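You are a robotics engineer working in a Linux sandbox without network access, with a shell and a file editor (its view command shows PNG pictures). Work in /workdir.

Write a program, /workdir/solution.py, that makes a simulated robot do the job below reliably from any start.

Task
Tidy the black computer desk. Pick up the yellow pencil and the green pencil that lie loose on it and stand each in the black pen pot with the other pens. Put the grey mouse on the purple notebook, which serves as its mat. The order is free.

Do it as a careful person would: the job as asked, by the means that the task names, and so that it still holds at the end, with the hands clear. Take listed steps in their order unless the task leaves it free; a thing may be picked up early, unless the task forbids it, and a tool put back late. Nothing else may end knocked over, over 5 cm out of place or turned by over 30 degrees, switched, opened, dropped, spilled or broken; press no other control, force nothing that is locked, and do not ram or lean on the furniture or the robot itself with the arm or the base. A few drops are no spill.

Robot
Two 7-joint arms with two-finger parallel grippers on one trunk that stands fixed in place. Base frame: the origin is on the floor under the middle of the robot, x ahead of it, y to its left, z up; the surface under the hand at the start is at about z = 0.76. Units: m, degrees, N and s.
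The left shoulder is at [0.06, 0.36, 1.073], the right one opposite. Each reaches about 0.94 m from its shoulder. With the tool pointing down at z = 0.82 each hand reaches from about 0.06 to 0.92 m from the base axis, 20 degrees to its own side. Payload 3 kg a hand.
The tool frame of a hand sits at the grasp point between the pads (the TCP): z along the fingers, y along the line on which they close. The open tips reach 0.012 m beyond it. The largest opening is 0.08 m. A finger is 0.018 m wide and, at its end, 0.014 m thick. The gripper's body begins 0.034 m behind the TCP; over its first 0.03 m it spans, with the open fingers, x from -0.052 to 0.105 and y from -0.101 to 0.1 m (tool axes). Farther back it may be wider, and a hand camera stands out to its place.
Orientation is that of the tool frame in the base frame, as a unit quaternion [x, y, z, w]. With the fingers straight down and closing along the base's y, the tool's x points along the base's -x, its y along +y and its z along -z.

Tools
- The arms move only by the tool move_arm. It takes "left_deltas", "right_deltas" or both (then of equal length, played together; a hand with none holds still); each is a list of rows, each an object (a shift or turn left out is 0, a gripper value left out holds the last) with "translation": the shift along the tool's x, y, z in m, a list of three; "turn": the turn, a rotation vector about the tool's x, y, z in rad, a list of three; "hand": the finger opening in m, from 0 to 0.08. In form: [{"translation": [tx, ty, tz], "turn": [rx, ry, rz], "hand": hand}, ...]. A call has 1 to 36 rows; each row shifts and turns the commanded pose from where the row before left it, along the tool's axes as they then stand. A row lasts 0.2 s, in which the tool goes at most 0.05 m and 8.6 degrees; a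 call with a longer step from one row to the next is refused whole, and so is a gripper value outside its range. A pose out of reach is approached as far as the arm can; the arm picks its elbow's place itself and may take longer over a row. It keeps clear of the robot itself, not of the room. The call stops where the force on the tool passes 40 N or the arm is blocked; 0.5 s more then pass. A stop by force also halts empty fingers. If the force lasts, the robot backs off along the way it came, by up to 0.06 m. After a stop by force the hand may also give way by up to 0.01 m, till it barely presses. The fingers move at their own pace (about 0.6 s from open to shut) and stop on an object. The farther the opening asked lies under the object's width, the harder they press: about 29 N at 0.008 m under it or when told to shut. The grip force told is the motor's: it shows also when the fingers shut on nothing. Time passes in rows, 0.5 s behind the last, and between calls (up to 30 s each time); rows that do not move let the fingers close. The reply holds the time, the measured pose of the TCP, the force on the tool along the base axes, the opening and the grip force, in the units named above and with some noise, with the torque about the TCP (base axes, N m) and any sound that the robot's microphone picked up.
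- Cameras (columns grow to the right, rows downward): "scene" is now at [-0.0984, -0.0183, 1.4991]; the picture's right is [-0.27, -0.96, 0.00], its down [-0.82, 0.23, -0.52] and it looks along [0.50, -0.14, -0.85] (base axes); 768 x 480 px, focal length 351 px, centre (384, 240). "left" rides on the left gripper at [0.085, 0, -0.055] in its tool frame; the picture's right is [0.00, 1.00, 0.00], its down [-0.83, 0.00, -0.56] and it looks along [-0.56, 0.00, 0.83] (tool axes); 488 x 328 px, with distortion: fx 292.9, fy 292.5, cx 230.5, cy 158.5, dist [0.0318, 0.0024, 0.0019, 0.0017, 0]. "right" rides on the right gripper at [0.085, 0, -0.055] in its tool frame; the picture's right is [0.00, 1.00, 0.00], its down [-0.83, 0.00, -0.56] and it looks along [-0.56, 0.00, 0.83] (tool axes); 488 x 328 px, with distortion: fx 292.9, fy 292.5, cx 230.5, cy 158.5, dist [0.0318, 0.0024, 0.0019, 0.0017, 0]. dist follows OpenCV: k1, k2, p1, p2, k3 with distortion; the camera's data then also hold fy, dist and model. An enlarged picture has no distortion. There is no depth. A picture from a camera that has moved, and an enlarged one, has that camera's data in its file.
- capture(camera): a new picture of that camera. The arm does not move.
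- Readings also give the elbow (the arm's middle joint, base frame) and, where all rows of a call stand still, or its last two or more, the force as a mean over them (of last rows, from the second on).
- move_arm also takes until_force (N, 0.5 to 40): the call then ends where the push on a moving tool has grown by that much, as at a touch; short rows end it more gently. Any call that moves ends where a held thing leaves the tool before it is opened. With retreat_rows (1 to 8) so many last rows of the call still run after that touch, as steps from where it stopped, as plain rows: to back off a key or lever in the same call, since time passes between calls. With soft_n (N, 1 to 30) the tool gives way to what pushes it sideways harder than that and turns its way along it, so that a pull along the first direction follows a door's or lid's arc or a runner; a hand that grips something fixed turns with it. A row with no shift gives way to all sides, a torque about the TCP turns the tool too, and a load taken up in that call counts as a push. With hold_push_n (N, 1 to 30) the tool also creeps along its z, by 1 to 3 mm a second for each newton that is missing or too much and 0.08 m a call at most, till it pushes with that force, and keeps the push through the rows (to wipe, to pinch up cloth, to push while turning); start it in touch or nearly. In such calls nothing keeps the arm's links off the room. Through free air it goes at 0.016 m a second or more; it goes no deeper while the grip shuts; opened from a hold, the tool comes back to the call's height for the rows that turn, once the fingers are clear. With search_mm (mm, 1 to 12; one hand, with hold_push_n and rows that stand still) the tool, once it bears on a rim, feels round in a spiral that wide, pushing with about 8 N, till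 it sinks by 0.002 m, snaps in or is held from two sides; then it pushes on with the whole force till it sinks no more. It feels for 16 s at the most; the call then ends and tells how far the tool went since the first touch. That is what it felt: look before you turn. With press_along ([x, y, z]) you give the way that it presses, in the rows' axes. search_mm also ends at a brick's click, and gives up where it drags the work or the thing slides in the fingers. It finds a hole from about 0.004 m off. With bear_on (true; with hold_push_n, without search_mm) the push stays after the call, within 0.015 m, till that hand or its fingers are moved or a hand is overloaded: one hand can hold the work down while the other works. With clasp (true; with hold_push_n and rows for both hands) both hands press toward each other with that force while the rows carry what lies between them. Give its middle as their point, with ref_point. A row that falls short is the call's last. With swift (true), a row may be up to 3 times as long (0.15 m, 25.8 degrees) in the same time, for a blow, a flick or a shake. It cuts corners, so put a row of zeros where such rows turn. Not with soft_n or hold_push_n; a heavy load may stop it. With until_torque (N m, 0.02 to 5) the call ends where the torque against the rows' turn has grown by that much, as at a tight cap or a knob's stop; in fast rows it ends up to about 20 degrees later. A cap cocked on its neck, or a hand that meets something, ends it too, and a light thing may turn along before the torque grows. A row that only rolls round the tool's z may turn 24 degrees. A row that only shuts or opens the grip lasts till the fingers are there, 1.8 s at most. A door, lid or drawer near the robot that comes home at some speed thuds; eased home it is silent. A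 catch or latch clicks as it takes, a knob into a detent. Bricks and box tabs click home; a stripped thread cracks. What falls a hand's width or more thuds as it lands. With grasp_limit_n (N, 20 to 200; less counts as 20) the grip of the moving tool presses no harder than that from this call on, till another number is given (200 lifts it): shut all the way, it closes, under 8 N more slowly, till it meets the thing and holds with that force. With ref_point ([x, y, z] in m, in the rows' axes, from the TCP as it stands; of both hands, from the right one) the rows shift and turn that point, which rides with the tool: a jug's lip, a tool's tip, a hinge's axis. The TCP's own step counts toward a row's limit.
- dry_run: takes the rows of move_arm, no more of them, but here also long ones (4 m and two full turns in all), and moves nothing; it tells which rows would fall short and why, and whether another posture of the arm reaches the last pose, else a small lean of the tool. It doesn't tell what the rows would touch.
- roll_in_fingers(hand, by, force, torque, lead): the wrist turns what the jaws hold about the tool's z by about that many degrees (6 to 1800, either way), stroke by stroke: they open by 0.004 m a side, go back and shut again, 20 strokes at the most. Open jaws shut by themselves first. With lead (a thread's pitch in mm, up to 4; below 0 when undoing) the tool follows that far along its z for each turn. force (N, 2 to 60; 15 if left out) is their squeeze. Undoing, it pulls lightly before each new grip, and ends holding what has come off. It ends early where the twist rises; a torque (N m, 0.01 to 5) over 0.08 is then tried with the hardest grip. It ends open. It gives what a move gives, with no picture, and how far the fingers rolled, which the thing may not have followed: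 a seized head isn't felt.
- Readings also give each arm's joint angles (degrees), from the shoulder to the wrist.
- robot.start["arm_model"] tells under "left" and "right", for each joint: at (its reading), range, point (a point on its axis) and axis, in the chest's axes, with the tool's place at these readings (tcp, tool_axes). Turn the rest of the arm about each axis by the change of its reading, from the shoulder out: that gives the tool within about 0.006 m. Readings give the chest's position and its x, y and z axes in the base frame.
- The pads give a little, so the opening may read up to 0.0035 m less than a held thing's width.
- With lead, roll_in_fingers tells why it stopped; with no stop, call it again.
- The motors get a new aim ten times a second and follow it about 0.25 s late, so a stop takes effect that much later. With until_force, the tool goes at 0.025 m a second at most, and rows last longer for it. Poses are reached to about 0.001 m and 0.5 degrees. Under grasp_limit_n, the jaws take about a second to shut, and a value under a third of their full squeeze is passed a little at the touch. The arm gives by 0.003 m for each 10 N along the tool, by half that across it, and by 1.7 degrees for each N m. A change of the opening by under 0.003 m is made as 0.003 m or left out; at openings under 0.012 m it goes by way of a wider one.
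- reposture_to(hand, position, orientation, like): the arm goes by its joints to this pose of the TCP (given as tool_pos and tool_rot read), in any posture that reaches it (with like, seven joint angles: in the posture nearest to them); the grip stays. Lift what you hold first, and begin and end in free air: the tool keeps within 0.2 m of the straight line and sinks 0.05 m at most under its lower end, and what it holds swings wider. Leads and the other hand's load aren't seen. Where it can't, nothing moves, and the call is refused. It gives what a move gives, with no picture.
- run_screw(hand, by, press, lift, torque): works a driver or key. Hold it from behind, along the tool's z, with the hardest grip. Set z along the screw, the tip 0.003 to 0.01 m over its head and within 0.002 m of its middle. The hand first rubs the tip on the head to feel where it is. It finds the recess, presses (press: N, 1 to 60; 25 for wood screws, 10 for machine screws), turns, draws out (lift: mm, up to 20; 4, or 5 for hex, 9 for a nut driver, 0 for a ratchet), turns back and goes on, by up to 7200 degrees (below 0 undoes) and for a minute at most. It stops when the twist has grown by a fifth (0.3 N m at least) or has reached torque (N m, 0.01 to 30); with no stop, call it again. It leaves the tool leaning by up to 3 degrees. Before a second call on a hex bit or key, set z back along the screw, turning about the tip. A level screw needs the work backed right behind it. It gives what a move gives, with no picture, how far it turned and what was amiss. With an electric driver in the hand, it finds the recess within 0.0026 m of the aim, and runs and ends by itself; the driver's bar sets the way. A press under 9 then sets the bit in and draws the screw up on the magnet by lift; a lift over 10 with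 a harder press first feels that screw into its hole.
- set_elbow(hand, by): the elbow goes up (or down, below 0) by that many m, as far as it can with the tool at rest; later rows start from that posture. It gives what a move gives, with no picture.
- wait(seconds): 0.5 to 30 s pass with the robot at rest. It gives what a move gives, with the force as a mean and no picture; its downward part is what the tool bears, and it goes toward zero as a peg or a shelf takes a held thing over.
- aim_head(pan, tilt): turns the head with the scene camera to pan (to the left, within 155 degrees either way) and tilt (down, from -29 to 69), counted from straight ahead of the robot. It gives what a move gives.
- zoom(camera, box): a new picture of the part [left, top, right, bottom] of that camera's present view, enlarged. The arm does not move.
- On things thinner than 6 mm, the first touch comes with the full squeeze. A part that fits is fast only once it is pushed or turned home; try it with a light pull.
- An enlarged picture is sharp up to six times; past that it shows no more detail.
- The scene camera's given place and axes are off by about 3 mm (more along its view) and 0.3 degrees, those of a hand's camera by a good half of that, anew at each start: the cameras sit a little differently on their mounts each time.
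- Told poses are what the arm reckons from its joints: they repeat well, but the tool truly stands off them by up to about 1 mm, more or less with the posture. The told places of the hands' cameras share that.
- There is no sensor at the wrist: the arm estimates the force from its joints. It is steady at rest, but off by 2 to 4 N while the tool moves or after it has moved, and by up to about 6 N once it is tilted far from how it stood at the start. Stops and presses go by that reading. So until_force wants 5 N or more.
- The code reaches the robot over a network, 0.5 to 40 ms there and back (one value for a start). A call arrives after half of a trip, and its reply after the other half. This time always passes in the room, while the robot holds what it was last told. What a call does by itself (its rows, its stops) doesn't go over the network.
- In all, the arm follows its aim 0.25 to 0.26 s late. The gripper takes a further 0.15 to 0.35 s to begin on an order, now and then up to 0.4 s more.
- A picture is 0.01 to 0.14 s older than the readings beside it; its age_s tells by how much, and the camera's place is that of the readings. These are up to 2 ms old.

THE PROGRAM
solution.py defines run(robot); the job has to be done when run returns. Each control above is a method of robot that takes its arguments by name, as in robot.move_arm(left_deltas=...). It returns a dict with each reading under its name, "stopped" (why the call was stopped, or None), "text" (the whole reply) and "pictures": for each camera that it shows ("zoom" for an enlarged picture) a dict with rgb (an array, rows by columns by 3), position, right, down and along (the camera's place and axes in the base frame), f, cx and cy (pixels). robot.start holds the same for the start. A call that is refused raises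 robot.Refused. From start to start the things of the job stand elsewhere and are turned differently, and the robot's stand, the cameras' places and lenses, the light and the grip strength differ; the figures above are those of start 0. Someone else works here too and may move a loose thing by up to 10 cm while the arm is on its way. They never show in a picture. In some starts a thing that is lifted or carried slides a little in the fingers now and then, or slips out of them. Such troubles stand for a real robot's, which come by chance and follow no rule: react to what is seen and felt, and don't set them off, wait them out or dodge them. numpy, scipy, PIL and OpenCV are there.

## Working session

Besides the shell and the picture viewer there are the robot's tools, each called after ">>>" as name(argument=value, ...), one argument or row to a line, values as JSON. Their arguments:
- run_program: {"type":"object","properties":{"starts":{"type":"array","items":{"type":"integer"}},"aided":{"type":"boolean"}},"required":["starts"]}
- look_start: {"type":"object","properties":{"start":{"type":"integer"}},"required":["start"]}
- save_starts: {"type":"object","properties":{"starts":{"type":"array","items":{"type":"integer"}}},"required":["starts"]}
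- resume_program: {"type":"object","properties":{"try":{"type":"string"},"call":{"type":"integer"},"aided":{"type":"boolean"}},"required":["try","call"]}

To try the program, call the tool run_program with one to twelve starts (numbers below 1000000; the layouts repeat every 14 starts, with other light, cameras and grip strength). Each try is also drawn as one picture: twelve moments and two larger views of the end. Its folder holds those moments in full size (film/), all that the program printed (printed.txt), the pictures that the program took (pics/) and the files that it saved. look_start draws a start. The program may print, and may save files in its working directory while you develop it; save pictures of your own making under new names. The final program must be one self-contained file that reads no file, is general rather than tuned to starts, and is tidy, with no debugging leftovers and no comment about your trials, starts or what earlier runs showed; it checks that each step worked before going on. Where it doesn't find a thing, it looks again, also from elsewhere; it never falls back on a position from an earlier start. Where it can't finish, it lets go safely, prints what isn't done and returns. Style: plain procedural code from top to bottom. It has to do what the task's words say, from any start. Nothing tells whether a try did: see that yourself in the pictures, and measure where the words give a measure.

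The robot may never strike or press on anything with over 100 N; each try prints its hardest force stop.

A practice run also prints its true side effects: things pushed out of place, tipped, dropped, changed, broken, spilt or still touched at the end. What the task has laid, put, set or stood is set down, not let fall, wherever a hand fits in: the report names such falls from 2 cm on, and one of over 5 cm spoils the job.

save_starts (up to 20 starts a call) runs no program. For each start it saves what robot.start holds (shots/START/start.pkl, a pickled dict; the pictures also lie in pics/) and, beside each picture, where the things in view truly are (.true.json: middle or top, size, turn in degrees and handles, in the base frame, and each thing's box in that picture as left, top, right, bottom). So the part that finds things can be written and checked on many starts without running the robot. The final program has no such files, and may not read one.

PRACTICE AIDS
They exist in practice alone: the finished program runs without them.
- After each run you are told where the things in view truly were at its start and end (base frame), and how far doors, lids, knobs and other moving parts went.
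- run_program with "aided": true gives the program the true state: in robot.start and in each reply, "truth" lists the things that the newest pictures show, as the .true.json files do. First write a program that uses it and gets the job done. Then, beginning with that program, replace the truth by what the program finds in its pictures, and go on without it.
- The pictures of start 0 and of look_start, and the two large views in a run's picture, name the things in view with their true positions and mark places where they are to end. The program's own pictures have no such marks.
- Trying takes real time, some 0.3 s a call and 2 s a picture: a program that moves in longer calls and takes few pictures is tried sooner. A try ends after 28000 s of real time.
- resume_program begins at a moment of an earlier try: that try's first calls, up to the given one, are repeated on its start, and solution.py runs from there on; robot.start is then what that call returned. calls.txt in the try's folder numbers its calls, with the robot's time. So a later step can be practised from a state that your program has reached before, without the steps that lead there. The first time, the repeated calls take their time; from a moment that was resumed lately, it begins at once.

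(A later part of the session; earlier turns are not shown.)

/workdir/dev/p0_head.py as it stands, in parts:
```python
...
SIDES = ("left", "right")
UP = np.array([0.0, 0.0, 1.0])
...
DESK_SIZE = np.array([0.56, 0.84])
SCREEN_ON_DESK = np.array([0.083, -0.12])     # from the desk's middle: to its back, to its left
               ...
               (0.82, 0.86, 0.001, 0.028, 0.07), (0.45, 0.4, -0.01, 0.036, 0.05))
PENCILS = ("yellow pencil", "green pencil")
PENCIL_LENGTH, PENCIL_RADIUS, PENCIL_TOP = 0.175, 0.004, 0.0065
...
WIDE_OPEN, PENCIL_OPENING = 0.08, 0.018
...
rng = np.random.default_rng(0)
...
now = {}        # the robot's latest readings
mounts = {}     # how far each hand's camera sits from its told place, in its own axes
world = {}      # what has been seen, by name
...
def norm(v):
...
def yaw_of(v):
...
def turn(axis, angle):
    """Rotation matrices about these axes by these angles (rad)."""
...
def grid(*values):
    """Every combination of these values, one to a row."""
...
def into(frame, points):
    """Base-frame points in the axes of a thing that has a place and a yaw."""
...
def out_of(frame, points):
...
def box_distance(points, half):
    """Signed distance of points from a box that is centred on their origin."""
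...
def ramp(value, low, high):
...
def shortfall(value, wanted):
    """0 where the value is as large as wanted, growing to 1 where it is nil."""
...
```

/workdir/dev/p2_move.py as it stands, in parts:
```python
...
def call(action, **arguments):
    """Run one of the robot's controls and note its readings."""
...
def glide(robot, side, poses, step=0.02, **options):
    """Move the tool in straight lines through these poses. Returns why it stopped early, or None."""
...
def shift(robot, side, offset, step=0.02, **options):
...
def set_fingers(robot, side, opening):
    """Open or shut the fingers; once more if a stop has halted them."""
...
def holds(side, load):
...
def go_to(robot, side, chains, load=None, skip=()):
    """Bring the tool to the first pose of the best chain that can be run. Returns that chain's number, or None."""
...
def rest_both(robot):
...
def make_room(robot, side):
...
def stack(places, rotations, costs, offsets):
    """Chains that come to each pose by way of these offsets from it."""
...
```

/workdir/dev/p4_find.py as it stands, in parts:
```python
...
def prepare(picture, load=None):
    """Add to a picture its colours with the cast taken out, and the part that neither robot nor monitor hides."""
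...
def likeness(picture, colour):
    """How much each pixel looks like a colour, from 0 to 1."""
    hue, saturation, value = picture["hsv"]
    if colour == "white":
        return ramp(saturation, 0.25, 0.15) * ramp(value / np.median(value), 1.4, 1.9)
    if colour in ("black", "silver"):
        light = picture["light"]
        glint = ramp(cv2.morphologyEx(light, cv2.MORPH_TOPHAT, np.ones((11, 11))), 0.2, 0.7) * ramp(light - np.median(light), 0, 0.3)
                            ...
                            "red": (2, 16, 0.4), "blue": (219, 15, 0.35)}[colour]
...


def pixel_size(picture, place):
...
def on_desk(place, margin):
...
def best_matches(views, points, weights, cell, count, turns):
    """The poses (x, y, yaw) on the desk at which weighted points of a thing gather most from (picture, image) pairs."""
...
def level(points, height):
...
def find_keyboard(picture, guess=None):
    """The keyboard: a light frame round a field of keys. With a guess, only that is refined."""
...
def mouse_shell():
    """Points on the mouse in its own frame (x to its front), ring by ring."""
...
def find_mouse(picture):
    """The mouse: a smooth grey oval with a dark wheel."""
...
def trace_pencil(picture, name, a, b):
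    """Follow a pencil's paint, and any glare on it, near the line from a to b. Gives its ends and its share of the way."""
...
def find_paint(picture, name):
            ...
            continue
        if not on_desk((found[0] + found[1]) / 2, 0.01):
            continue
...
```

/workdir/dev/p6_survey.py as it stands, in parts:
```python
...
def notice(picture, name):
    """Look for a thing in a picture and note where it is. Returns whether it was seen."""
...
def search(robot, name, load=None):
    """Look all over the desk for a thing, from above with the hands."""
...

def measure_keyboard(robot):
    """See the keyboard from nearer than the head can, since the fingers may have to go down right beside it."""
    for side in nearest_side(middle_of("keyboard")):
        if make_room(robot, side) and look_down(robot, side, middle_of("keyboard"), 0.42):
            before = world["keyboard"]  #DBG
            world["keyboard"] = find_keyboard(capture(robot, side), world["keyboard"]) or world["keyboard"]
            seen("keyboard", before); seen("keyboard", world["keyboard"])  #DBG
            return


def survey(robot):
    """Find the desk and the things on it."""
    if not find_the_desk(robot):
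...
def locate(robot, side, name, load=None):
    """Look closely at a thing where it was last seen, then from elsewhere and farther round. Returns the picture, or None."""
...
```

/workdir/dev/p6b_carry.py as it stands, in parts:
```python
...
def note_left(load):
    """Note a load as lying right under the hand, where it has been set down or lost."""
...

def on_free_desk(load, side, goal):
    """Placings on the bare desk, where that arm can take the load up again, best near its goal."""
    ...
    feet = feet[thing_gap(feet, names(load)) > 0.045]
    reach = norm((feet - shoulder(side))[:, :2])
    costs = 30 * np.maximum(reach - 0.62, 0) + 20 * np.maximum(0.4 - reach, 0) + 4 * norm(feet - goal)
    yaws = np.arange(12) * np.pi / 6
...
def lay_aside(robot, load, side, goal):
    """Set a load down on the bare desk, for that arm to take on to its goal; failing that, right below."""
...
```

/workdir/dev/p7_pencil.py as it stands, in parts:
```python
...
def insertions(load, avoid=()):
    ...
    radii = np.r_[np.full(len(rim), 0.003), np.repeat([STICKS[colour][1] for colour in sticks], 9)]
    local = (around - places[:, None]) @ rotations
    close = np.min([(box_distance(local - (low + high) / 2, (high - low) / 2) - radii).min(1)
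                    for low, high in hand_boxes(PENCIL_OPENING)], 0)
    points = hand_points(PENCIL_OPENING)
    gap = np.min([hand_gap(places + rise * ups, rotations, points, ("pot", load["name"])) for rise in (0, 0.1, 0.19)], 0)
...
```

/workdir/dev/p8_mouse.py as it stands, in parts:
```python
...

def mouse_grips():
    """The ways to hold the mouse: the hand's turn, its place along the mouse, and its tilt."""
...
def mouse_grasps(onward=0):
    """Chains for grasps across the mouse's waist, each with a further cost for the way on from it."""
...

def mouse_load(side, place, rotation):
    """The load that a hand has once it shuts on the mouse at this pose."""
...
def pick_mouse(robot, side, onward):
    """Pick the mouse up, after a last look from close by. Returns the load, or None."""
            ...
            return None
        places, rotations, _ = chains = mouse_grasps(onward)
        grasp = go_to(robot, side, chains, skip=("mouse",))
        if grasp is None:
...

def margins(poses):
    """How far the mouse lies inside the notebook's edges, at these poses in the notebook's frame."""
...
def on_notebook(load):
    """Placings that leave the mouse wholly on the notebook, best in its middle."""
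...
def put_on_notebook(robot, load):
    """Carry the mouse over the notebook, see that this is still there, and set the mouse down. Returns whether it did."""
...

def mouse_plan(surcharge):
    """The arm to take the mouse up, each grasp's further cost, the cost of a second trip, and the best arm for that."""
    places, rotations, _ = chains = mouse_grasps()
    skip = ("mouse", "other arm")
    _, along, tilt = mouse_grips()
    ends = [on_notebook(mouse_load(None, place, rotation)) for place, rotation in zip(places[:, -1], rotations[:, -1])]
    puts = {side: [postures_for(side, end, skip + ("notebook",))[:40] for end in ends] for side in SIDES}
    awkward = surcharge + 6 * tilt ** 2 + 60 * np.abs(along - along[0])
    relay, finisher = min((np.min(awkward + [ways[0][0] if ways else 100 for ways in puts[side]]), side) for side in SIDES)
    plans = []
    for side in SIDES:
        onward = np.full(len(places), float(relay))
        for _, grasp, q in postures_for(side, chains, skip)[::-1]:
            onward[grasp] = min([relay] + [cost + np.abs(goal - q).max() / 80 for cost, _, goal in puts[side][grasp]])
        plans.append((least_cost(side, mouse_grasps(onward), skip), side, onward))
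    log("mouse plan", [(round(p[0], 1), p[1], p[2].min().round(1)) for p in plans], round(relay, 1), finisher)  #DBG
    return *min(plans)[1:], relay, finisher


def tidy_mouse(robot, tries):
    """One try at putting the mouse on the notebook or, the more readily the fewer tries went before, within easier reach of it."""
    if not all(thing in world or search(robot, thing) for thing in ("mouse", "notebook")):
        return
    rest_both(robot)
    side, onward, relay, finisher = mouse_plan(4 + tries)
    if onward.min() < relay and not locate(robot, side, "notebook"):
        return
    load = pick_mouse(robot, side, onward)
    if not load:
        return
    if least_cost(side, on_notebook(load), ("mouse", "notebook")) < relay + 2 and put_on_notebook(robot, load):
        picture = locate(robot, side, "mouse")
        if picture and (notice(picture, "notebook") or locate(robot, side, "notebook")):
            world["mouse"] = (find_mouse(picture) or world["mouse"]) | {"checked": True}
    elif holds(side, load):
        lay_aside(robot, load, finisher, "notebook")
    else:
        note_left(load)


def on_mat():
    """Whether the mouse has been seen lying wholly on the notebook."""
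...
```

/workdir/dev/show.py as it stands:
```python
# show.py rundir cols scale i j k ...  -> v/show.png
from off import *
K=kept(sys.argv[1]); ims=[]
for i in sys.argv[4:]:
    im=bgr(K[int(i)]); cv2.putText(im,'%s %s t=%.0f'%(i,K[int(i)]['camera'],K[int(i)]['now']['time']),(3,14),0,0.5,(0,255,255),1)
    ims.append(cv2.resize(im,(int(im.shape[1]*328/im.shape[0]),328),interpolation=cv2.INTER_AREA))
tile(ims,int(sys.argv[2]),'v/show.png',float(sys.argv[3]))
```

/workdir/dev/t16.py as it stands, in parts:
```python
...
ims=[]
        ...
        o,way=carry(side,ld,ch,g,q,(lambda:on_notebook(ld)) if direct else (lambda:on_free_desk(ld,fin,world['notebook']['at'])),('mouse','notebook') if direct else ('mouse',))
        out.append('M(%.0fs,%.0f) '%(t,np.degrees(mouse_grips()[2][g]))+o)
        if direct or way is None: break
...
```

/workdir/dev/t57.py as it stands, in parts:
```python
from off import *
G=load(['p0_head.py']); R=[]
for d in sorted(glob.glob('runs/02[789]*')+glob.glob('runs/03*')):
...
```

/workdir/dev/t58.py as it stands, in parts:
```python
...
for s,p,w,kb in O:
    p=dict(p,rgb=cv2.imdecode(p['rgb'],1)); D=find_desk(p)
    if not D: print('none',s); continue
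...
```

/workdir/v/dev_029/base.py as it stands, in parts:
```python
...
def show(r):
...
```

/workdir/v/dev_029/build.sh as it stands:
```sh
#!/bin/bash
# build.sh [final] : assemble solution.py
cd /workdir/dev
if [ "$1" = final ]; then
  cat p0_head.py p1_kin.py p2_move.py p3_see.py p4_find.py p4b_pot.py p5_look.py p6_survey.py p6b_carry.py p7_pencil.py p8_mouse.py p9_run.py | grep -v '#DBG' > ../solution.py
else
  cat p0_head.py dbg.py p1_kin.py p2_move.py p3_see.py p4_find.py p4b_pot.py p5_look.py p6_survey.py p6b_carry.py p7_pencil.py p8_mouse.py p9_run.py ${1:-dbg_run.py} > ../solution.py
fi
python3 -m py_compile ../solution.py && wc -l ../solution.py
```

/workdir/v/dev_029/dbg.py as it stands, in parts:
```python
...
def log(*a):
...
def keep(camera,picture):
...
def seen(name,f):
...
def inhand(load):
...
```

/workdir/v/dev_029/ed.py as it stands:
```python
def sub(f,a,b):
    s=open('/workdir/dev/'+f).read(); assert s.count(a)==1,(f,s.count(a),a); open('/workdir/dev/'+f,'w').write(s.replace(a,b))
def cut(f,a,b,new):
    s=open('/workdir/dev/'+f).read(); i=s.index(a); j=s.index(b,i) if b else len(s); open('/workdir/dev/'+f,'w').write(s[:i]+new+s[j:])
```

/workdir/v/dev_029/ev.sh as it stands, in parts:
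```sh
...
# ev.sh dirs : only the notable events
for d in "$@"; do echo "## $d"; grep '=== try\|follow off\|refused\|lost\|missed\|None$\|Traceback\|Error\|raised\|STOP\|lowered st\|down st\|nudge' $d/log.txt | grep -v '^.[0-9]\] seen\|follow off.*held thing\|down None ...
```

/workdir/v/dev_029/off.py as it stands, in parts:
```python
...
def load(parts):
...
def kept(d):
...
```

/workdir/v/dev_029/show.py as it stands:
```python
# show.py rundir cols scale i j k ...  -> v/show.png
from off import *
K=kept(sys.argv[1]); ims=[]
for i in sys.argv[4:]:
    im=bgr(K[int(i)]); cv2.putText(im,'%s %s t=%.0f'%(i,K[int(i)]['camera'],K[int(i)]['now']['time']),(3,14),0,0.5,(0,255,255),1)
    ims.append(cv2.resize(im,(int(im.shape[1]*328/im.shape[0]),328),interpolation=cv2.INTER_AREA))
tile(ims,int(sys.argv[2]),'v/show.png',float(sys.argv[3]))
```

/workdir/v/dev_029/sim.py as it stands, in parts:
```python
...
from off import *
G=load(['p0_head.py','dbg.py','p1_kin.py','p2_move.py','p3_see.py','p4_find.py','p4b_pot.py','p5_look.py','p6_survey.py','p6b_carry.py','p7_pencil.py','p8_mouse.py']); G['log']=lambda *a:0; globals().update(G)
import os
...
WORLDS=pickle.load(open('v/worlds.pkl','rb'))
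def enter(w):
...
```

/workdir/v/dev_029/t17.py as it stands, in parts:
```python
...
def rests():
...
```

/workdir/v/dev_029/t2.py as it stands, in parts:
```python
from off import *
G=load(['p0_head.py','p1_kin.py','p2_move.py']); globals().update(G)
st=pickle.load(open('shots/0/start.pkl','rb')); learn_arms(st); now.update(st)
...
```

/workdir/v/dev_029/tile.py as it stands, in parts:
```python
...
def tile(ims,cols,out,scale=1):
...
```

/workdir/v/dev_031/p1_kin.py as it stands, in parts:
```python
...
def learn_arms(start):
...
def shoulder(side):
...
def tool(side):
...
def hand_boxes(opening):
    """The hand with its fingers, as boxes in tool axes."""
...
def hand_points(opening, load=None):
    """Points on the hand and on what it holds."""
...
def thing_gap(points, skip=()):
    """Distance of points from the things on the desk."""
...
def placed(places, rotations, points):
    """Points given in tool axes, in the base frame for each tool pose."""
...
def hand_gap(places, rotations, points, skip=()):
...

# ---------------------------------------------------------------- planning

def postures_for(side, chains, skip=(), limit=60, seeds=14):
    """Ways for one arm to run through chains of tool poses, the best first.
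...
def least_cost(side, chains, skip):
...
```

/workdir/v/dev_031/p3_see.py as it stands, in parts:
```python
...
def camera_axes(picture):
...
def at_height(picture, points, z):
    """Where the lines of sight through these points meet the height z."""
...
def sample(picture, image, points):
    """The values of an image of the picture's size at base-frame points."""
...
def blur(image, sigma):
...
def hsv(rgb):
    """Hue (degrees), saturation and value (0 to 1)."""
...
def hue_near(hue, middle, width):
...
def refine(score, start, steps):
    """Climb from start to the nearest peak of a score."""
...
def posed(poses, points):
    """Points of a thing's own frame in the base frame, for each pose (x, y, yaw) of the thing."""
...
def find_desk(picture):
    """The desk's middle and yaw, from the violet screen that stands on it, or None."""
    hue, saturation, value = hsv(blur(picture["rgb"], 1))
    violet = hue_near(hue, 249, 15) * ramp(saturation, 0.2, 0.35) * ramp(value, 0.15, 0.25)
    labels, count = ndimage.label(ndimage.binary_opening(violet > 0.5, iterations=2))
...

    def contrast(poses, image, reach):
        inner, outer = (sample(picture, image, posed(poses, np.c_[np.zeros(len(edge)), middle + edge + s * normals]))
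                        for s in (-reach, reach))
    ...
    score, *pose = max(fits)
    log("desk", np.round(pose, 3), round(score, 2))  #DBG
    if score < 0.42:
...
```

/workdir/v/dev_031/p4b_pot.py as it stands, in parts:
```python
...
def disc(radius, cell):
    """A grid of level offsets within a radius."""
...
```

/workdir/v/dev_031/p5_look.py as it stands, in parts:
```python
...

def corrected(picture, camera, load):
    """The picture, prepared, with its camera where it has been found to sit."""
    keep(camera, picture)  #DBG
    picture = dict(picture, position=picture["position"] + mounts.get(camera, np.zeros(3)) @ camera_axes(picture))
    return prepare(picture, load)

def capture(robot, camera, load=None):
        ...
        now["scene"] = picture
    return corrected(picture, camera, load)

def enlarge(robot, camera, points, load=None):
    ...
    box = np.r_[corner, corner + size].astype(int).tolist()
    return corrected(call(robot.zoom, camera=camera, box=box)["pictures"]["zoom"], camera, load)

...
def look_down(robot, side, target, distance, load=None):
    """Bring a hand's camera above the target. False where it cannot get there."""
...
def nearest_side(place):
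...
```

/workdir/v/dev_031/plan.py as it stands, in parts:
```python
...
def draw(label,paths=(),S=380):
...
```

View /workdir/v/show.png

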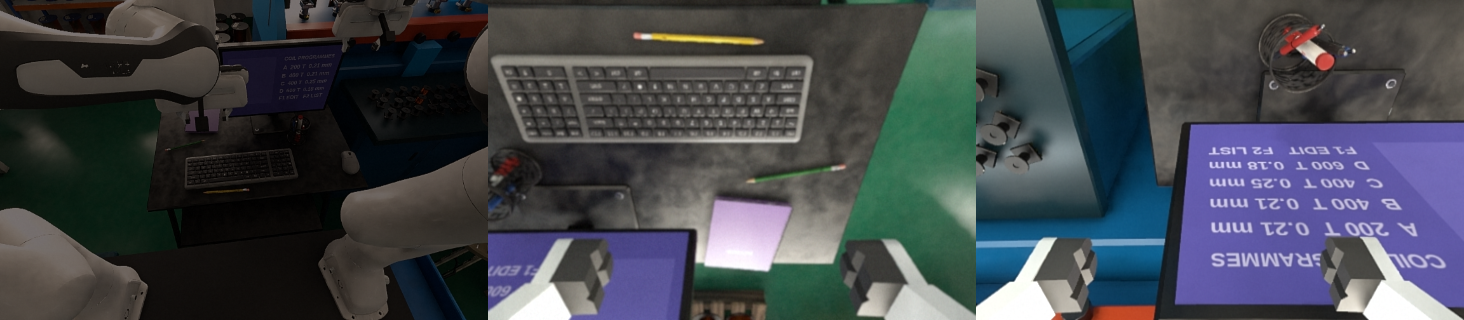

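```bash
cd /workdir/dev; python3 - <<'E'
from ed import *
cut('p3_see.py','    def contrast(poses, image, reach):\n        inner, outer','    log("desk"','''    def contrast(poses, image, reach, spread=0):
        inner, outer = (sample(picture, image, posed(poses, np.c_[np.zeros(len(edge)), middle + edge + s * normals]))
                        for s in (spread - reach, spread + reach))
        return np.mean(inner * (1 - outer), -1)

    guess = at_height(picture, picture["position"] + sight, middle[1])
    offsets = np.arange(-0.24, 0.25, 0.02)
    poses = np.r_[guess[:2], yaw_of(sight)] + grid(offsets, offsets, np.radians(np.arange(-75, 76, 5)))
    scores = contrast(poses, blur(violet, 2), 0.02)
    fits = []
    for pose in poses[np.argsort(-scores)[:6]]:
        fit = np.r_[pose, 0, 0]
        for reach in (0.012, 0.005):
            image = blur(violet, 0.5 * reach / pixel_size(picture, guess))
            fit, score = refine(lambda x: contrast(x[:3], image, reach, np.clip(x[3:], -0.008, 0.008)),
                                fit, reach * np.array([1, 1, 3, 0.5, 0.5]))
        fits.append((score, *fit[:3]))
    score, *pose = max(fits)
''')
sub('p3_see.py','''    hue, saturation, value = hsv(blur(picture["rgb"], 1))
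    violet = hue_near(hue, 249, 15) * ramp(saturation, 0.2, 0.35) * ramp(value, 0.15, 0.25)''','''    hue, saturation, value = picture["hsv"]
    violet = hue_near(hue, 244, 15) * ramp(saturation, 0.2, 0.35) * ramp(value, 0.13, 0.22)''')
sub('p5_look.py','''def corrected(picture, camera, load):
    """The picture, prepared, with its camera where it has been found to sit."""
    keep(camera, picture)  #DBG
    picture = dict(picture, position=picture["position"] + mounts.get(camera, np.zeros(3)) @ camera_axes(picture))
    return prepare(picture, load)''','''def corrected(robot, picture, camera, load):
    """The picture, prepared: brightened if its camera is a dark one, and with that camera where it has been found to sit."""
    keep(camera, picture)  #DBG
    gain = np.clip(220 / np.percentile(robot.start["pictures"][camera]["rgb"].max(2) + 1.0, 98), 1, 4)
    position = picture["position"] + mounts.get(camera, np.zeros(3)) @ camera_axes(picture)
    return prepare(dict(picture, rgb=np.minimum(gain * picture["rgb"], 255), position=position), load)''')
sub('p5_look.py','return corrected(picture, camera, load)','return corrected(robot, picture, camera, load)')
sub('p5_look.py','return corrected(call(','return corrected(robot, call(')
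cut('p6_survey.py','def measure_keyboard','def survey','''def measure_keyboard(robot):
    """See the keyboard from nearer than the head can, and take the head's error out of its place and the desk's."""
    rough = world["keyboard"]
    for side in nearest_side(rough["at"]):
        if make_room(robot, side) and look_down(robot, side, rough["at"], 0.42):
            world["keyboard"] = find_keyboard(capture(robot, side), rough) or rough
            world["desk"]["at"] += world["keyboard"]["at"] - rough["at"]
            seen("keyboard", rough); seen("keyboard", world["keyboard"]); log("screen", out_of(world["desk"], np.r_[SCREEN_ON_DESK, 0]).round(3))  #DBG
            return


''')
E
cd ..; sed -i "s/p=dict(p,rgb=cv2.imdecode(p\['rgb'\],1)); D=find_desk(p)/p=dict(p,rgb=cv2.imdecode(p['rgb'],1)); enter(WORLDS[0][1]); p['rgb']=np.minimum(p['rgb']*max(1,220\/np.percentile(p['rgb'].max(2),98)),255).astype(np.uint8); D=find_desk(prepare(p))/" dev/t58.py; python3 dev/t58.py; cat > dev/t59.py <<'E'
from sim import *
G['log']=lambda *a:print(*a[1:],end=' ')
enter(WORLDS[0][1])
for s in (5,19,33,47,13,27,41,55,69):
    st=pickle.load(open(f'shots/{s}/start.pkl','rb')); print(s,end=' '); find_desk(prepare(st['pictures']['scene'])); print(end='|')
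print()
for d in ('runs/023_start13','runs/022_start13','runs/031_start89','runs/034_start103','runs/033_start84'):
    K=kept(d); print(d,end=' ')
    for k in K[:9]:
        if k['camera']=='scene' or 'desk' not in k['world']: find_desk(prepare(k['pic'])); print(k['camera'][0],end=' | ')
    print()
E
python3 dev/t59.py
```

```text
[-0.41 -0.12] [3.   0.33] [7.26 0.82]
5 [ 0.427 -0.838 -0.786] 0.37 |19 [ 0.446 -0.847 -0.792] 0.41 |33 [ 0.612 -0.898  0.222] 0.11 |47 [ 0.438 -0.852 -0.783] 0.31 |13 |27 |41 |55 |69 |
runs/023_start13 s | s | s | s | s | [-0.142  1.043 -2.358] 0.73 l | s | s | s | Traceback (most recent call last):
  File "/workdir/dev/t59.py", line 8, in <module>
    K=kept(d); print(d,end=' ')
  File "/workdir/dev/off.py", line 15, in kept
    K=pickle.load(open(d+'/kept.pkl','rb'))
                  ~~~~^^^^^^^^^^^^^^^^^^^^
FileNotFoundError: [Errno 2] No such file or directory: 'runs/022_start13/kept.pkl'
```

```bash
cd /workdir; sed -i "s/'runs\/022_start13',//" dev/t59.py; python3 dev/t59.py | tail -3; cd dev; python3 - <<'E'
from ed import *
sub('p0_head.py','PENCILS = (','''# Grips on the mouse: the hand's turn (degrees), its place along the mouse, its tilt, and its lean to one side (degrees).
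FIRM_GRIPS = ([0, 180], [-0.012, -0.024, 0.002, 0.016], [0, -10, 10, -20, 20, -30, 30, 45], [0])
ANY_GRIPS = ([-30, -15, 0, 15, 30, 150, 165, 180, 195, 210], [-0.036, -0.024, -0.012, 0.002, 0.016, 0.034],
             [-45, -30, -15, 0, 15, 30, 45, 55, 65], [-15, 0, 15])
PENCILS = (''')
sub('p1_kin.py','''# ---------------------------------------------------------------- planning
''','''def hand_distance(places, rotations, opening, points):
    """For each tool pose, how far each of these base-frame points lies from the hand."""
    local = (points - places[:, None]) @ rotations
    return np.min([box_distance(local - (low + high) / 2, (high - low) / 2) for low, high in hand_boxes(opening)], 0)


# ---------------------------------------------------------------- planning
''')
cut('p7_pencil.py','    local = (around - places','    points = hand_points(PENCIL_OPENING)','''    close = np.min(hand_distance(places, rotations, PENCIL_OPENING, around) - radii, 1)
''')
cut('p8_mouse.py','def mouse_grips','def mouse_load','''def mouse_grasps(grips=FIRM_GRIPS, onward=0):
    """Chains for grasps across the mouse, each with a further cost for the way on from it."""
    mouse = world["mouse"]
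    yaw, along, tilt, lean = (grid(*grips) * [np.pi / 180, 1, np.pi / 180, np.pi / 180]).T
    rotations = turn(UP, mouse["yaw"] + yaw) @ turn([1, 0, 0], lean) @ turn([0, 1, 0], tilt) @ np.diag([-1.0, 1.0, -1.0])
    places = out_of(mouse, np.c_[along, 0 * along, 0.017 + 0.003 * np.abs(tilt) + 0.045 * np.abs(lean)])
    chains = stack(places, rotations, None, [0.05 * UP - 0.06 * rotations[..., 2], -0.06 * rotations[..., 2]])[:2]
    points = hand_points(WIDE_OPEN)
    body = placed(places, rotations, points[points[:, 2] < -0.03])
    gap = np.minimum(hand_gap(*chains, points, ("mouse",)).min(1), body[..., 2].min(1) - mouse["at"][2] - 0.005)
    fits = hand_distance(places, rotations, WIDE_OPEN, out_of(mouse, mouse_shell())).min(1) > 0.002
    costs = 2 * np.abs(tilt) + 60 * np.abs(along + 0.012) + 5 * np.abs(np.sin(yaw)) + 8 * np.abs(lean)
    return *chains, np.where(fits & (gap > -0.002), costs + 5 * shortfall(gap, 0.015) + onward, np.inf)


''')
sub('p8_mouse.py','chains = mouse_grasps(onward)\n        grasp','chains = mouse_grasps(onward=onward)\n        grasp')
sub('p8_mouse.py','''def margins(poses):''','''def drawings(side):
    """Chains that pinch whatever the fingers can get of the mouse, and draw it over the desk into the open."""
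    mouse, skip = world["mouse"], ("mouse",)
    shifts, shares = disc(0.16, 0.02), np.linspace(0.25, 1, 4)[:, None]
    passing = out_of(mouse, mouse_shell()) + (shares * shifts[:, None])[:, :, None]
    ends = mouse["at"] + shifts
    costs = 20 * shortfall(thing_gap(ends + 0.1 * UP, skip), 0.13) + 5 * shortfall(thing_gap(passing, skip).min((1, 2)), 0.008)
    costs += 10 * norm(shifts) + reach_cost(side, ends) + 100 * ~on_desk(passing[:, -1], -0.015).all(1)
    places, rotations, grips = mouse_grasps(ANY_GRIPS)
    grip, way = grid(np.argsort(grips)[:150], np.argsort(costs)[:16]).T
    places = np.concatenate([places[grip], places[grip, -1:] + shares * shifts[way, None] + 0.003 * UP], 1)
    rotations = np.repeat(rotations[grip, :1], places.shape[1], 1)
    gap = hand_gap(places[:, 3:], rotations[:, 3:], hand_points(WIDE_OPEN), skip).min(1)
    costs = grips[grip] + costs[way] + 3 * shortfall(gap, 0.015) + rng.uniform(0, 1, len(grips))[grip]
    return places, rotations, np.where(gap > 0, costs, np.inf)


def draw_out(robot):
    """Draw the mouse out from where no firm grip fits round it."""
    cost, side = min((least_cost(side, drawings(side), ("mouse", "other arm")), side) for side in SIDES)
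    log("draw out", cost, side)  #DBG
    set_fingers(robot, side, WIDE_OPEN)
    if not locate(robot, side, "mouse"):
        return
    places, rotations, _ = chains = drawings(side)
    way = go_to(robot, side, chains, skip=("mouse",))
    if way is None:
        return
    (above, before, place), end, rotation = places[way, :3], places[way, -1], rotations[way, 0]
    if not glide(robot, side, [(before, rotation)], 0.005, until_force=8):
        glide(robot, side, [(place, rotation)], 0.005, until_force=8)
        load = mouse_load(side, *tool(side))
        set_fingers(robot, side, 0)
        log("pinch", (1000 * (tool(side)[0] - place)).round(), now[side + "_width"], into(world["mouse"], place).round(3), rotation.round(2).tolist(), (end - place).round(3))  #DBG
        if holds(side, load):
            shift(robot, side, end - place, 0.005, until_force=12)
            inhand(load); log("drawn", (1000 * (tool(side)[0] - end)).round(), now[side + "_force"])  #DBG
            note_left(load)
        set_fingers(robot, side, WIDE_OPEN)
        shift(robot, side, before - place, 0.01)
    shift(robot, side, above - before, 0.01)


def margins(poses):''')
cut('p8_mouse.py','def mouse_plan','def on_mat','''def mouse_plan(surcharge):
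    """The arm to take the mouse up, each grasp's further cost, the cost of a second trip, and the best arm for that."""
    places, rotations, _ = chains = mouse_grasps()
    skip = ("mouse", "other arm")
    _, along, tilt, _ = grid(*FIRM_GRIPS).T
    ends = [on_notebook(mouse_load(None, place, rotation)) for place, rotation in zip(places[:, -1], rotations[:, -1])]
    puts = {side: [postures_for(side, end, skip + ("notebook",))[:40] for end in ends] for side in SIDES}
    trip = surcharge + 6 * np.radians(tilt) ** 2 + 60 * np.abs(along - along[0])
    relay, finisher = min((np.min(trip + [ways[0][0] if ways else 100 for ways in puts[side]]), side) for side in SIDES)
    plans = []
    for side in SIDES:
        onward = np.full(len(places), float(relay))
        for _, grasp, q in postures_for(side, chains, skip)[::-1]:
            onward[grasp] = min([relay] + [cost + np.abs(goal - q).max() / 80 for cost, _, goal in puts[side][grasp]])
        plans.append((least_cost(side, mouse_grasps(onward=onward), skip), side, onward))
    log("mouse plan", [(round(p[0], 1), p[1], p[2].min().round(1)) for p in plans], round(relay, 1), finisher)  #DBG
    return *min(plans)[1:], relay, finisher


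def tidy_mouse(robot, tries):
    """One try at putting the mouse on the notebook or, the more readily in early tries, within easier reach of it."""
    if not all(thing in world or search(robot, thing) for thing in ("mouse", "notebook")):
        return
    rest_both(robot)
    if not any(postures_for(side, mouse_grasps(), ("mouse", "other arm")) for side in SIDES):
        draw_out(robot)
        return
    side, onward, relay, finisher = mouse_plan(4 + tries)
    if onward.min() < relay and not locate(robot, side, "notebook"):
        return
    load = pick_mouse(robot, side, onward)
    if not load:
        return
    if least_cost(side, on_notebook(load), ("mouse", "notebook")) < relay + 2 and put_on_notebook(robot, load):
        picture = locate(robot, side, "mouse")
        if picture and (notice(picture, "notebook") or locate(robot, side, "notebook")):
            world["mouse"] = (find_mouse(picture) or world["mouse"]) | {"checked": True}
    elif holds(side, load):
        lay_aside(robot, load, finisher, "notebook")
    else:
        note_left(load)


''')
sub('p6b_carry.py','''def on_free_desk(''','''def reach_cost(side, places):
    """How far these places on the desk lie outside an arm's easy reach."""
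    reach = norm((places - shoulder(side))[:, :2])
    return 30 * np.maximum(reach - 0.62, 0) + 20 * np.maximum(0.4 - reach, 0)


def on_free_desk(''')
sub('p6b_carry.py','''    reach = norm((feet - shoulder(side))[:, :2])
    costs = 30 * np.maximum(reach - 0.62, 0) + 20 * np.maximum(0.4 - reach, 0) + 4 * norm(feet - goal)''','''    costs = reach_cost(side, feet) + 4 * norm(feet - goal)''')
E
cd ..; sed -i "s/mouse_grasps(onward)/mouse_grasps(onward=onward)/; s/np.degrees(mouse_grips()\[2\]\[g\])/grid(*FIRM_GRIPS)[g,2]/" dev/t16.py; cat > dev/t62.py <<'E'
from t52 import *
BAD=pickle.load(open('v/badmouse.pkl','rb')); W=dict(WORLDS); out=[]; ims=[]
enter(WORLDS[0][1]); world.pop('pot'); print(np.isfinite(mouse_grasps()[2]).reshape(8,8).astype(int).tolist())
for s,m in BAD:
    enter(W[s]); rests(); [world.pop(n) for n in PENCILS]; world['mouse']=m; t=time.time()
    best=[]
    for sd in SIDES:
        ch=drawings(sd); ws=postures_for(sd,ch,('mouse','other arm'))
        if ws: best.append((ws[0][0],ch[0][ws[0][1]],ch[1][ws[0][1],0]))
    t=time.time()-t
    if not best: out.append('-'); im=draw(0,S=420)
    else:
        c,P,R=min(best,key=lambda b:b[0]); im=draw(0,[P[:3],P[2:],placed(P[2],R,np.array([[0,.04,0],[0,-.04,0]]))],S=420); world['mouse']=dict(m,at=m['at']+(P[-1]-P[2])*[1,1,0]); out.append('%.0f>%.0f'%(c,min(least_cost(sd,mouse_grasps(),('mouse','other arm')) for sd in SIDES)))
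    ims.append(im[50:250,230:400].copy())
print(t,sum(o!='-' for o in out),' '.join(out)); tile(ims,11,'v/show.png',0.85)
E
python3 dev/t62.py
```

```text
runs/031_start89 [ 0.446 -0.861 -0.775] 0.88 s | [ 0.446 -0.861 -0.778] 0.89 s | [ 0.441 -0.867 -0.779] 0.34 s | [ 0.441 -0.856 -0.776] 0.18 s | 
runs/034_start103 [ 0.439 -0.86  -0.789] 0.75 s | [ 0.439 -0.858 -0.804] 0.63 s | [ 0.439 -0.871 -0.793] 0.22 s | [ 0.436 -0.855 -0.791] 0.18 s | 
runs/033_start84 s | s | s | s | s | r | [ 0.664 -0.239  0.001] 0.53 r | s | [ 0.655 -0.241 -0.007] 0.41 s | 
[[1, 1, 1, 1, 1, 1, 1, 0], [1, 1, 1, 1, 1, 1, 1, 0], [1, 1, 1, 1, 1, 0, 1, 1], [1, 1, 1, 1, 1, 0, 1, 1], [1, 1, 1, 1, 1, 1, 1, 0], [1, 1, 1, 1, 1, 1, 1, 1], [1, 1, 1, 1, 1, 1, 0, 0], [1, 1, 1, 1, 1, 1, 0, 0]]
2.903090476989746 42 9>0 6>1 9>1 7>1 8>0 4>0 8>0 - 7>0 12>1 6>0 8>0 - 12>0 14>0 6>0 16>0 9>0 9>1 8>1 9>1 14>0 8>0 11>0 11>0 9>0 16>1 8>0 8>1 8>0 8>0 8>0 13>0 10>0 15>0 10>0 8>0 14>0 15>0 12>0 9>0 9>0 9>0 8>0
```

View /workdir/v/show.png

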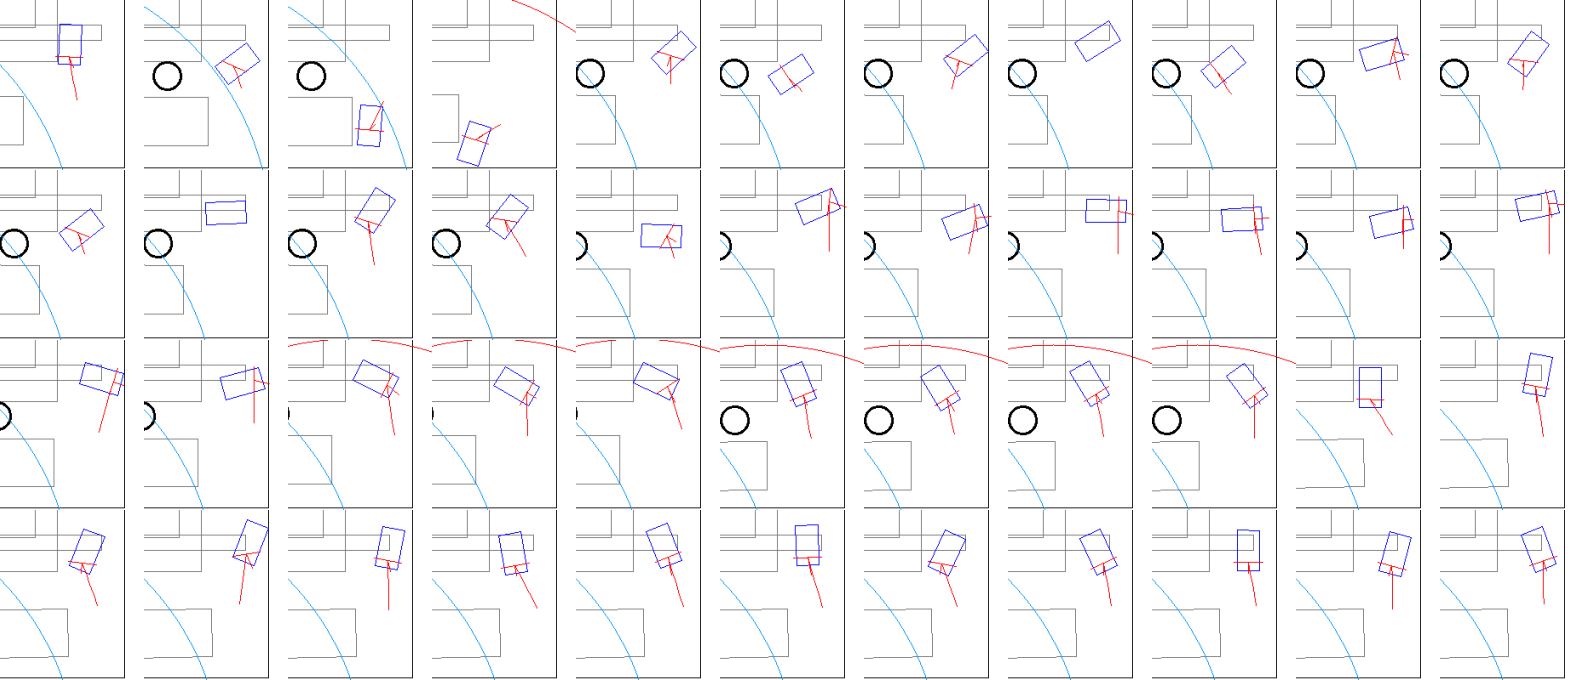

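```bash
cd /workdir; F='s/np.float64//g; s/ pencil//; s/tilt.*//'; echo "## 102"; awk '/^.12[0-9]\]/{f=1} f' runs/034_start102/log.txt | grep 'try\|seen yellow\|seen green\|STOP\|plan\|insert\|lies' | sed "$F" | cut -c1-110; echo "## 106"; awk '/try green/{exit} {print}' runs/034_start106/log.txt | grep 'try\|seen yellow\|pic\|grasp' | sed "$F" | cut -c1-70 | tr '\n' ';' | cut -c1-1500; echo; echo "## 108"; grep -A3 'follow off' runs/034_start108/log.txt | head -5 | cut -c1-200
```

```text
## 102
[125] STOP call stopped (left hand): the held thing left the tool; the commanded pose is now the measured one 
[141] seen yellow [ 0.506 -0.114  0.849] 0.0 err [ 221 -153   85] yaw 140 
[141] seen green [ 0.474 -0.116  0.851] 0.0 err [ 189 -155   87] yaw -149 
[141] === try green
[171] seen yellow [ 0.499 -0.094  0.85 ] 0.0 err [ 214 -133   86] yaw 65 
[171] seen green [ 0.473 -0.116  0.851] 0.0 err [ 188 -155   87] yaw -149 
[176] seen green [0.433 0.352 0.764] 0 err [ 1 -1  0] yaw -0 
[176] lies 0.0025 0.054
[180] seen green [0.433 0.351 0.764] 0 err [ 1 -2  0] yaw 0 
[188] touch 6 stopped in row 26 (right hand): the force on the tool changed by as much as was asked; the comma
[217] insert {'line': 0.0087, 'close': 0.0084, 'gap': 0.0391} lean 3.2 cost 1.87 1.5
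[220] insert {'line': 0.0087, 'close': 0.0096, 'gap': 0.0391} lean 3.2 cost 1.6 1.47
[233] touch 6 stopped in row 21 (right hand): the force on the tool changed by as much as was asked; the comma
[265] seen yellow [ 0.492 -0.095  0.844] 0.06 err [-1 -7  2] yaw -134 
[265] seen green [ 0.493 -0.09   0.843] 0.39 err [ 0 -2  1] yaw -179 
[265] === try mouse
[273] mouse plan [((10.6), 'left', (4.6)), ((10.3), 'right', (8.6))] 9.3 left
[342] touch 6 stopped in row 21 (right hand): the force on the tool changed by as much as was asked; the comma
[345] === try mouse
[357] mouse plan [((8.6), 'left', (6.6)), ((9.8), 'right', (7.7))] 12.0 left
[398] touch 6 stopped in row 22 (left hand): the force on the tool changed by as much as was asked; the comman
[402] === try yellow
[412] seen yellow [0.286 0.035 0.764] 0 err [ 1 -4  0] yaw -1 
[412] lies 0.0045 0.0257
[416] seen yellow [0.285 0.038 0.764] 0 err [ 0 -1  0] yaw -1 
[422] touch 6 stopped in row 27 (right hand): the force on the tool changed by as much as was asked; the comma
[450] insert {'line': 0.0064, 'close': 0.0058, 'gap': 0.0216} lean 5.3 cost 4.5 3.17
[454] insert {'line': 0.0087, 'close': 0.0091, 'gap': 0.0111} lean 4.5 cost 3.05 1.6
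[468] touch 6 stopped in row 22 (right hand): the force on the tool changed by as much as was asked; the comma
[501] seen yellow [ 0.518 -0.132  0.84 ] 0.37 err [ 1 -2  2] yaw 176 
[501] seen green [ 0.494 -0.091  0.843] 0.36 err [ 1 -3  1] yaw -180 
## 106
[4] pic 0 scene ;[6] pic 1 scene ;[6] pic 2 scene ;[6] seen yellow [ 0.327 -0.106  0.765] 0 err [ 7 -5  1] yaw 1 ;[6] pic 3 scene ;[12] pic 4 right ;[12] === try yellow;[20] pic 5 left ;[23] pic 6 left ;[26] pic 7 left ;[30] pic 8 left ;[30] seen yellow [ 0.554 -0.165  0.847] 0.0 err [234 -64  83] yaw -109;[37] pic 9 left ;[37] seen yellow None;[42] pic 10 left ;[42] seen yellow None;[46] pic 11 left ;[46] seen yellow None;[48] pic 12 left ;[48] seen yellow None;[57] pic 13 right ;[57] seen yellow [ 0.32  -0.101  0.764] 0 err [0 0 0] yaw 1 ;[62] pic 14 left ;[62] seen yellow None;[65] pic 15 left ;[65] seen yellow None;[65] === try yellow;[73] pic 16 right ;[75] pic 17 right ;[78] pic 18 right ;[82] pic 19 right ;[82] seen yellow [ 0.564 -0.182  0.843] 0.0 err [244 -81  79] yaw 178 ;[87] pic 20 right ;[87] seen yellow None;[89] pic 21 right ;[89] seen yellow None;[93] pic 22 right ;[93] seen yellow [ 0.321 -0.103  0.765] 0 err [ 1 -2  1] yaw 0 ;[98] pic 23 right ;[98] seen yellow None;[102] pic 24 right ;[102] seen yellow [ 0.339 -0.183  0.764] 0 err [-1  7  0] yaw -0 ;[104] pic 25 right ;[104] seen yellow [ 0.339 -0.191  0.764] 0 err [-1 -1  0] yaw -0 ;[105] pic 26 right ;[105] seen yellow [ 0.339 -0.19   0.764] 0 err [-1  0  0] yaw -0 ;[118] pic 27 right ;[118] seen yellow [ 0.338 -0.19   0.764] 0 err [-2  0  0] yaw -1 ;[118] grasp 91 71 10.08 5.37 4.26;[151] pic 28 right ;[151] pic 29 right ;[151] pic 30 scene ;[164] pic 31 scene ;[181] pic 32 right ;[183] pic 33 right ;[1

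## 108
[352] follow off [ 46.  18. -26. 154. -19. -11.  31.] [ 40.4  16.9 -14.5 154.8  10.2 -11.    6.9] None
[352] path right [(np.float64(3.9), 0, 15), (np.float64(4.1), 1, 15), (np.float64(4.3), 2, 17), (np.float64(4.2), 3, 17), (np.float64(4.2), 4, 16)]
[376] touch 6 None [-0.1  0.7  2.9] [0.2, 0.6, 3.9]
[379] === try mouse
--
```

```bash
cd /workdir; python3 dev/show.py runs/034_start106 3 1 9 11 13 14 20 22; cat runs/02[789]*/log.txt runs/03*/log.txt | grep 'seen [a-z]* pencil \[.* 0\.8[3-9][0-9]*\] 0\.' | python3 -c "
import sys,re,numpy as np
T=[];F=[]
for l in sys.stdin:
    m=re.search(r'\] (0\.\d+) err \[([^\]]*)\]',l)
    if m: (T if np.abs(np.array(m[2].split(),float)).max()<25 else F).append(float(m[1]))
print(len(T),np.sort(T)[:25],len(F),np.sort(F)[-8:])"
```

```text
254 [0. 0. 0. 0. 0. 0. 0. 0. 0. 0. 0. 0. 0. 0. 0. 0. 0. 0. 0. 0. 0. 0. 0. 0.
 0.] 158 [0.01 0.01 0.03 0.03 0.03 0.03 0.04 0.06]
```

View /workdir/v/show.png

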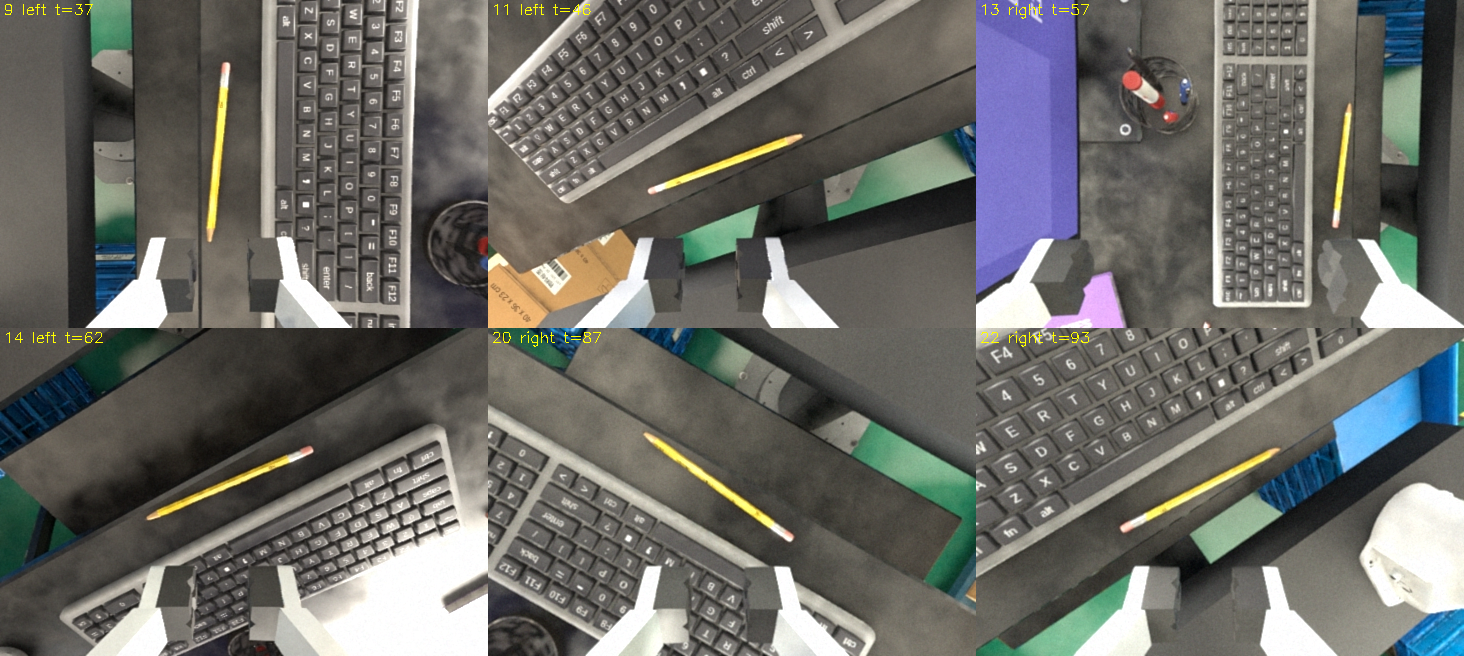

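```bash
cd /workdir; cat runs/02[789]*/log.txt runs/03*/log.txt | grep 'seen [a-z]* pencil \[.* 0\.8[3-9][0-9]*\] 0\.' | python3 -c "
import sys,re,numpy as np
S=np.array([float(re.search(r'\] (0\.\d+)',l)[1]) for l in sys.stdin]); print(np.histogram(S,[0,.02,.04,.06,.08,.1,.12,.15,.2,.25,.3,1])[0])"
```

```text
[214   4   2   2   1   1   0   4   5  16 163]
```

```bash
cd /workdir; cat > dev/t63.py <<'E'
from sim import *
def why(d,i,name):
    K=pickle.load(open(d+'/kept.pkl','rb')); k=K[i]; s=int(d.split('start')[1]); learn_arms(pickle.load(open(f'shots/{s%14}/start.pkl','rb'))); now.update(k['now']); world.clear(); world.update(k['world'])
    picture=prepare(dict(k['pic'],rgb=cv2.imdecode(k['pic']['rgb'],1)))
    along=np.linspace(-0.066,0.066,45); points=level(grid(along,[0,-0.011,0.011]),PENCIL_TOP); weights=np.tile([1,-0.7,-0.7],len(along))/len(along)
    paint=likeness(picture,name)*picture['clear']; out=[]
    for pose in best_matches([(picture,paint)],points,weights,0.003,1,np.radians(np.arange(0,180,3))):
        f=trace_pencil(picture,name,*posed(pose,level(np.array([[-0.069,0],[0.069,0]]),PENCIL_TOP)))
        out.append(f and ('len %.3f share %.2f edge %.3f'%(norm(f[1]-f[0]),f[2],box_distance(into(world['desk'],(f[0]+f[1])/2)[:2],DESK_SIZE/2))))
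        P=posed(pose,points[::3]); out+=[pose.round(3),'hue',np.percentile(sample(picture,picture['hsv'][0],P),[10,50,90]).round(),'sat',np.percentile(sample(picture,picture['hsv'][1],P),[10,50,90]).round(2)]
    print(d[-3:],i,*out); return picture
if __name__=='__main__':
    for i in (9,10,11,12,14,15,20,21): why('runs/034_start106',i,'yellow pencil')
E
python3 dev/t63.py
```

```text
106 9 len 0.136 share 1.00 edge 0.015 [ 0.315 -0.105  1.504] hue [58. 63. 65.] sat [0.49 0.55 0.64]
106 10 len 0.131 share 1.00 edge 0.014 [ 0.315 -0.105  1.504] hue [58. 63. 65.] sat [0.36 0.5  0.6 ]
106 11 len 0.133 share 1.00 edge 0.008 [ 0.321 -0.106  1.452] hue [56. 59. 63.] sat [0.5  0.57 0.62]
106 12 len 0.136 share 1.00 edge 0.008 [ 0.321 -0.106  1.504] hue [51. 52. 55.] sat [0.62 0.73 0.75]
106 14 len 0.135 share 1.00 edge 0.015 [ 0.312 -0.108  1.504] hue [47. 49. 50.] sat [0.68 0.7  0.75]
106 15 len 0.134 share 1.00 edge 0.014 [ 0.318 -0.108  1.504] hue [49. 57. 69.] sat [0.28 0.4  0.45]
106 20 len 0.137 share 1.00 edge 0.011 [ 0.318 -0.108  1.504] hue [55. 62. 63.] sat [0.36 0.45 0.6 ]
106 21 len 0.136 share 1.00 edge 0.011 [ 0.318 -0.108  1.504] hue [56. 59. 61.] sat [0.41 0.45 0.51]
```

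```bash
cd /workdir/dev; python3 - <<'E'
from ed import *
sub('p4_find.py','on_desk((found[0] + found[1]) / 2, 0.01)','on_desk((found[0] + found[1]) / 2, 0.02)')
E
cd ..; dev/build.sh; python3 dev/unused.py
```

```text
1987 ../solution.py
unused ['in_view']
find_notebook unused set() undefined {'guess'} shadows set()
```

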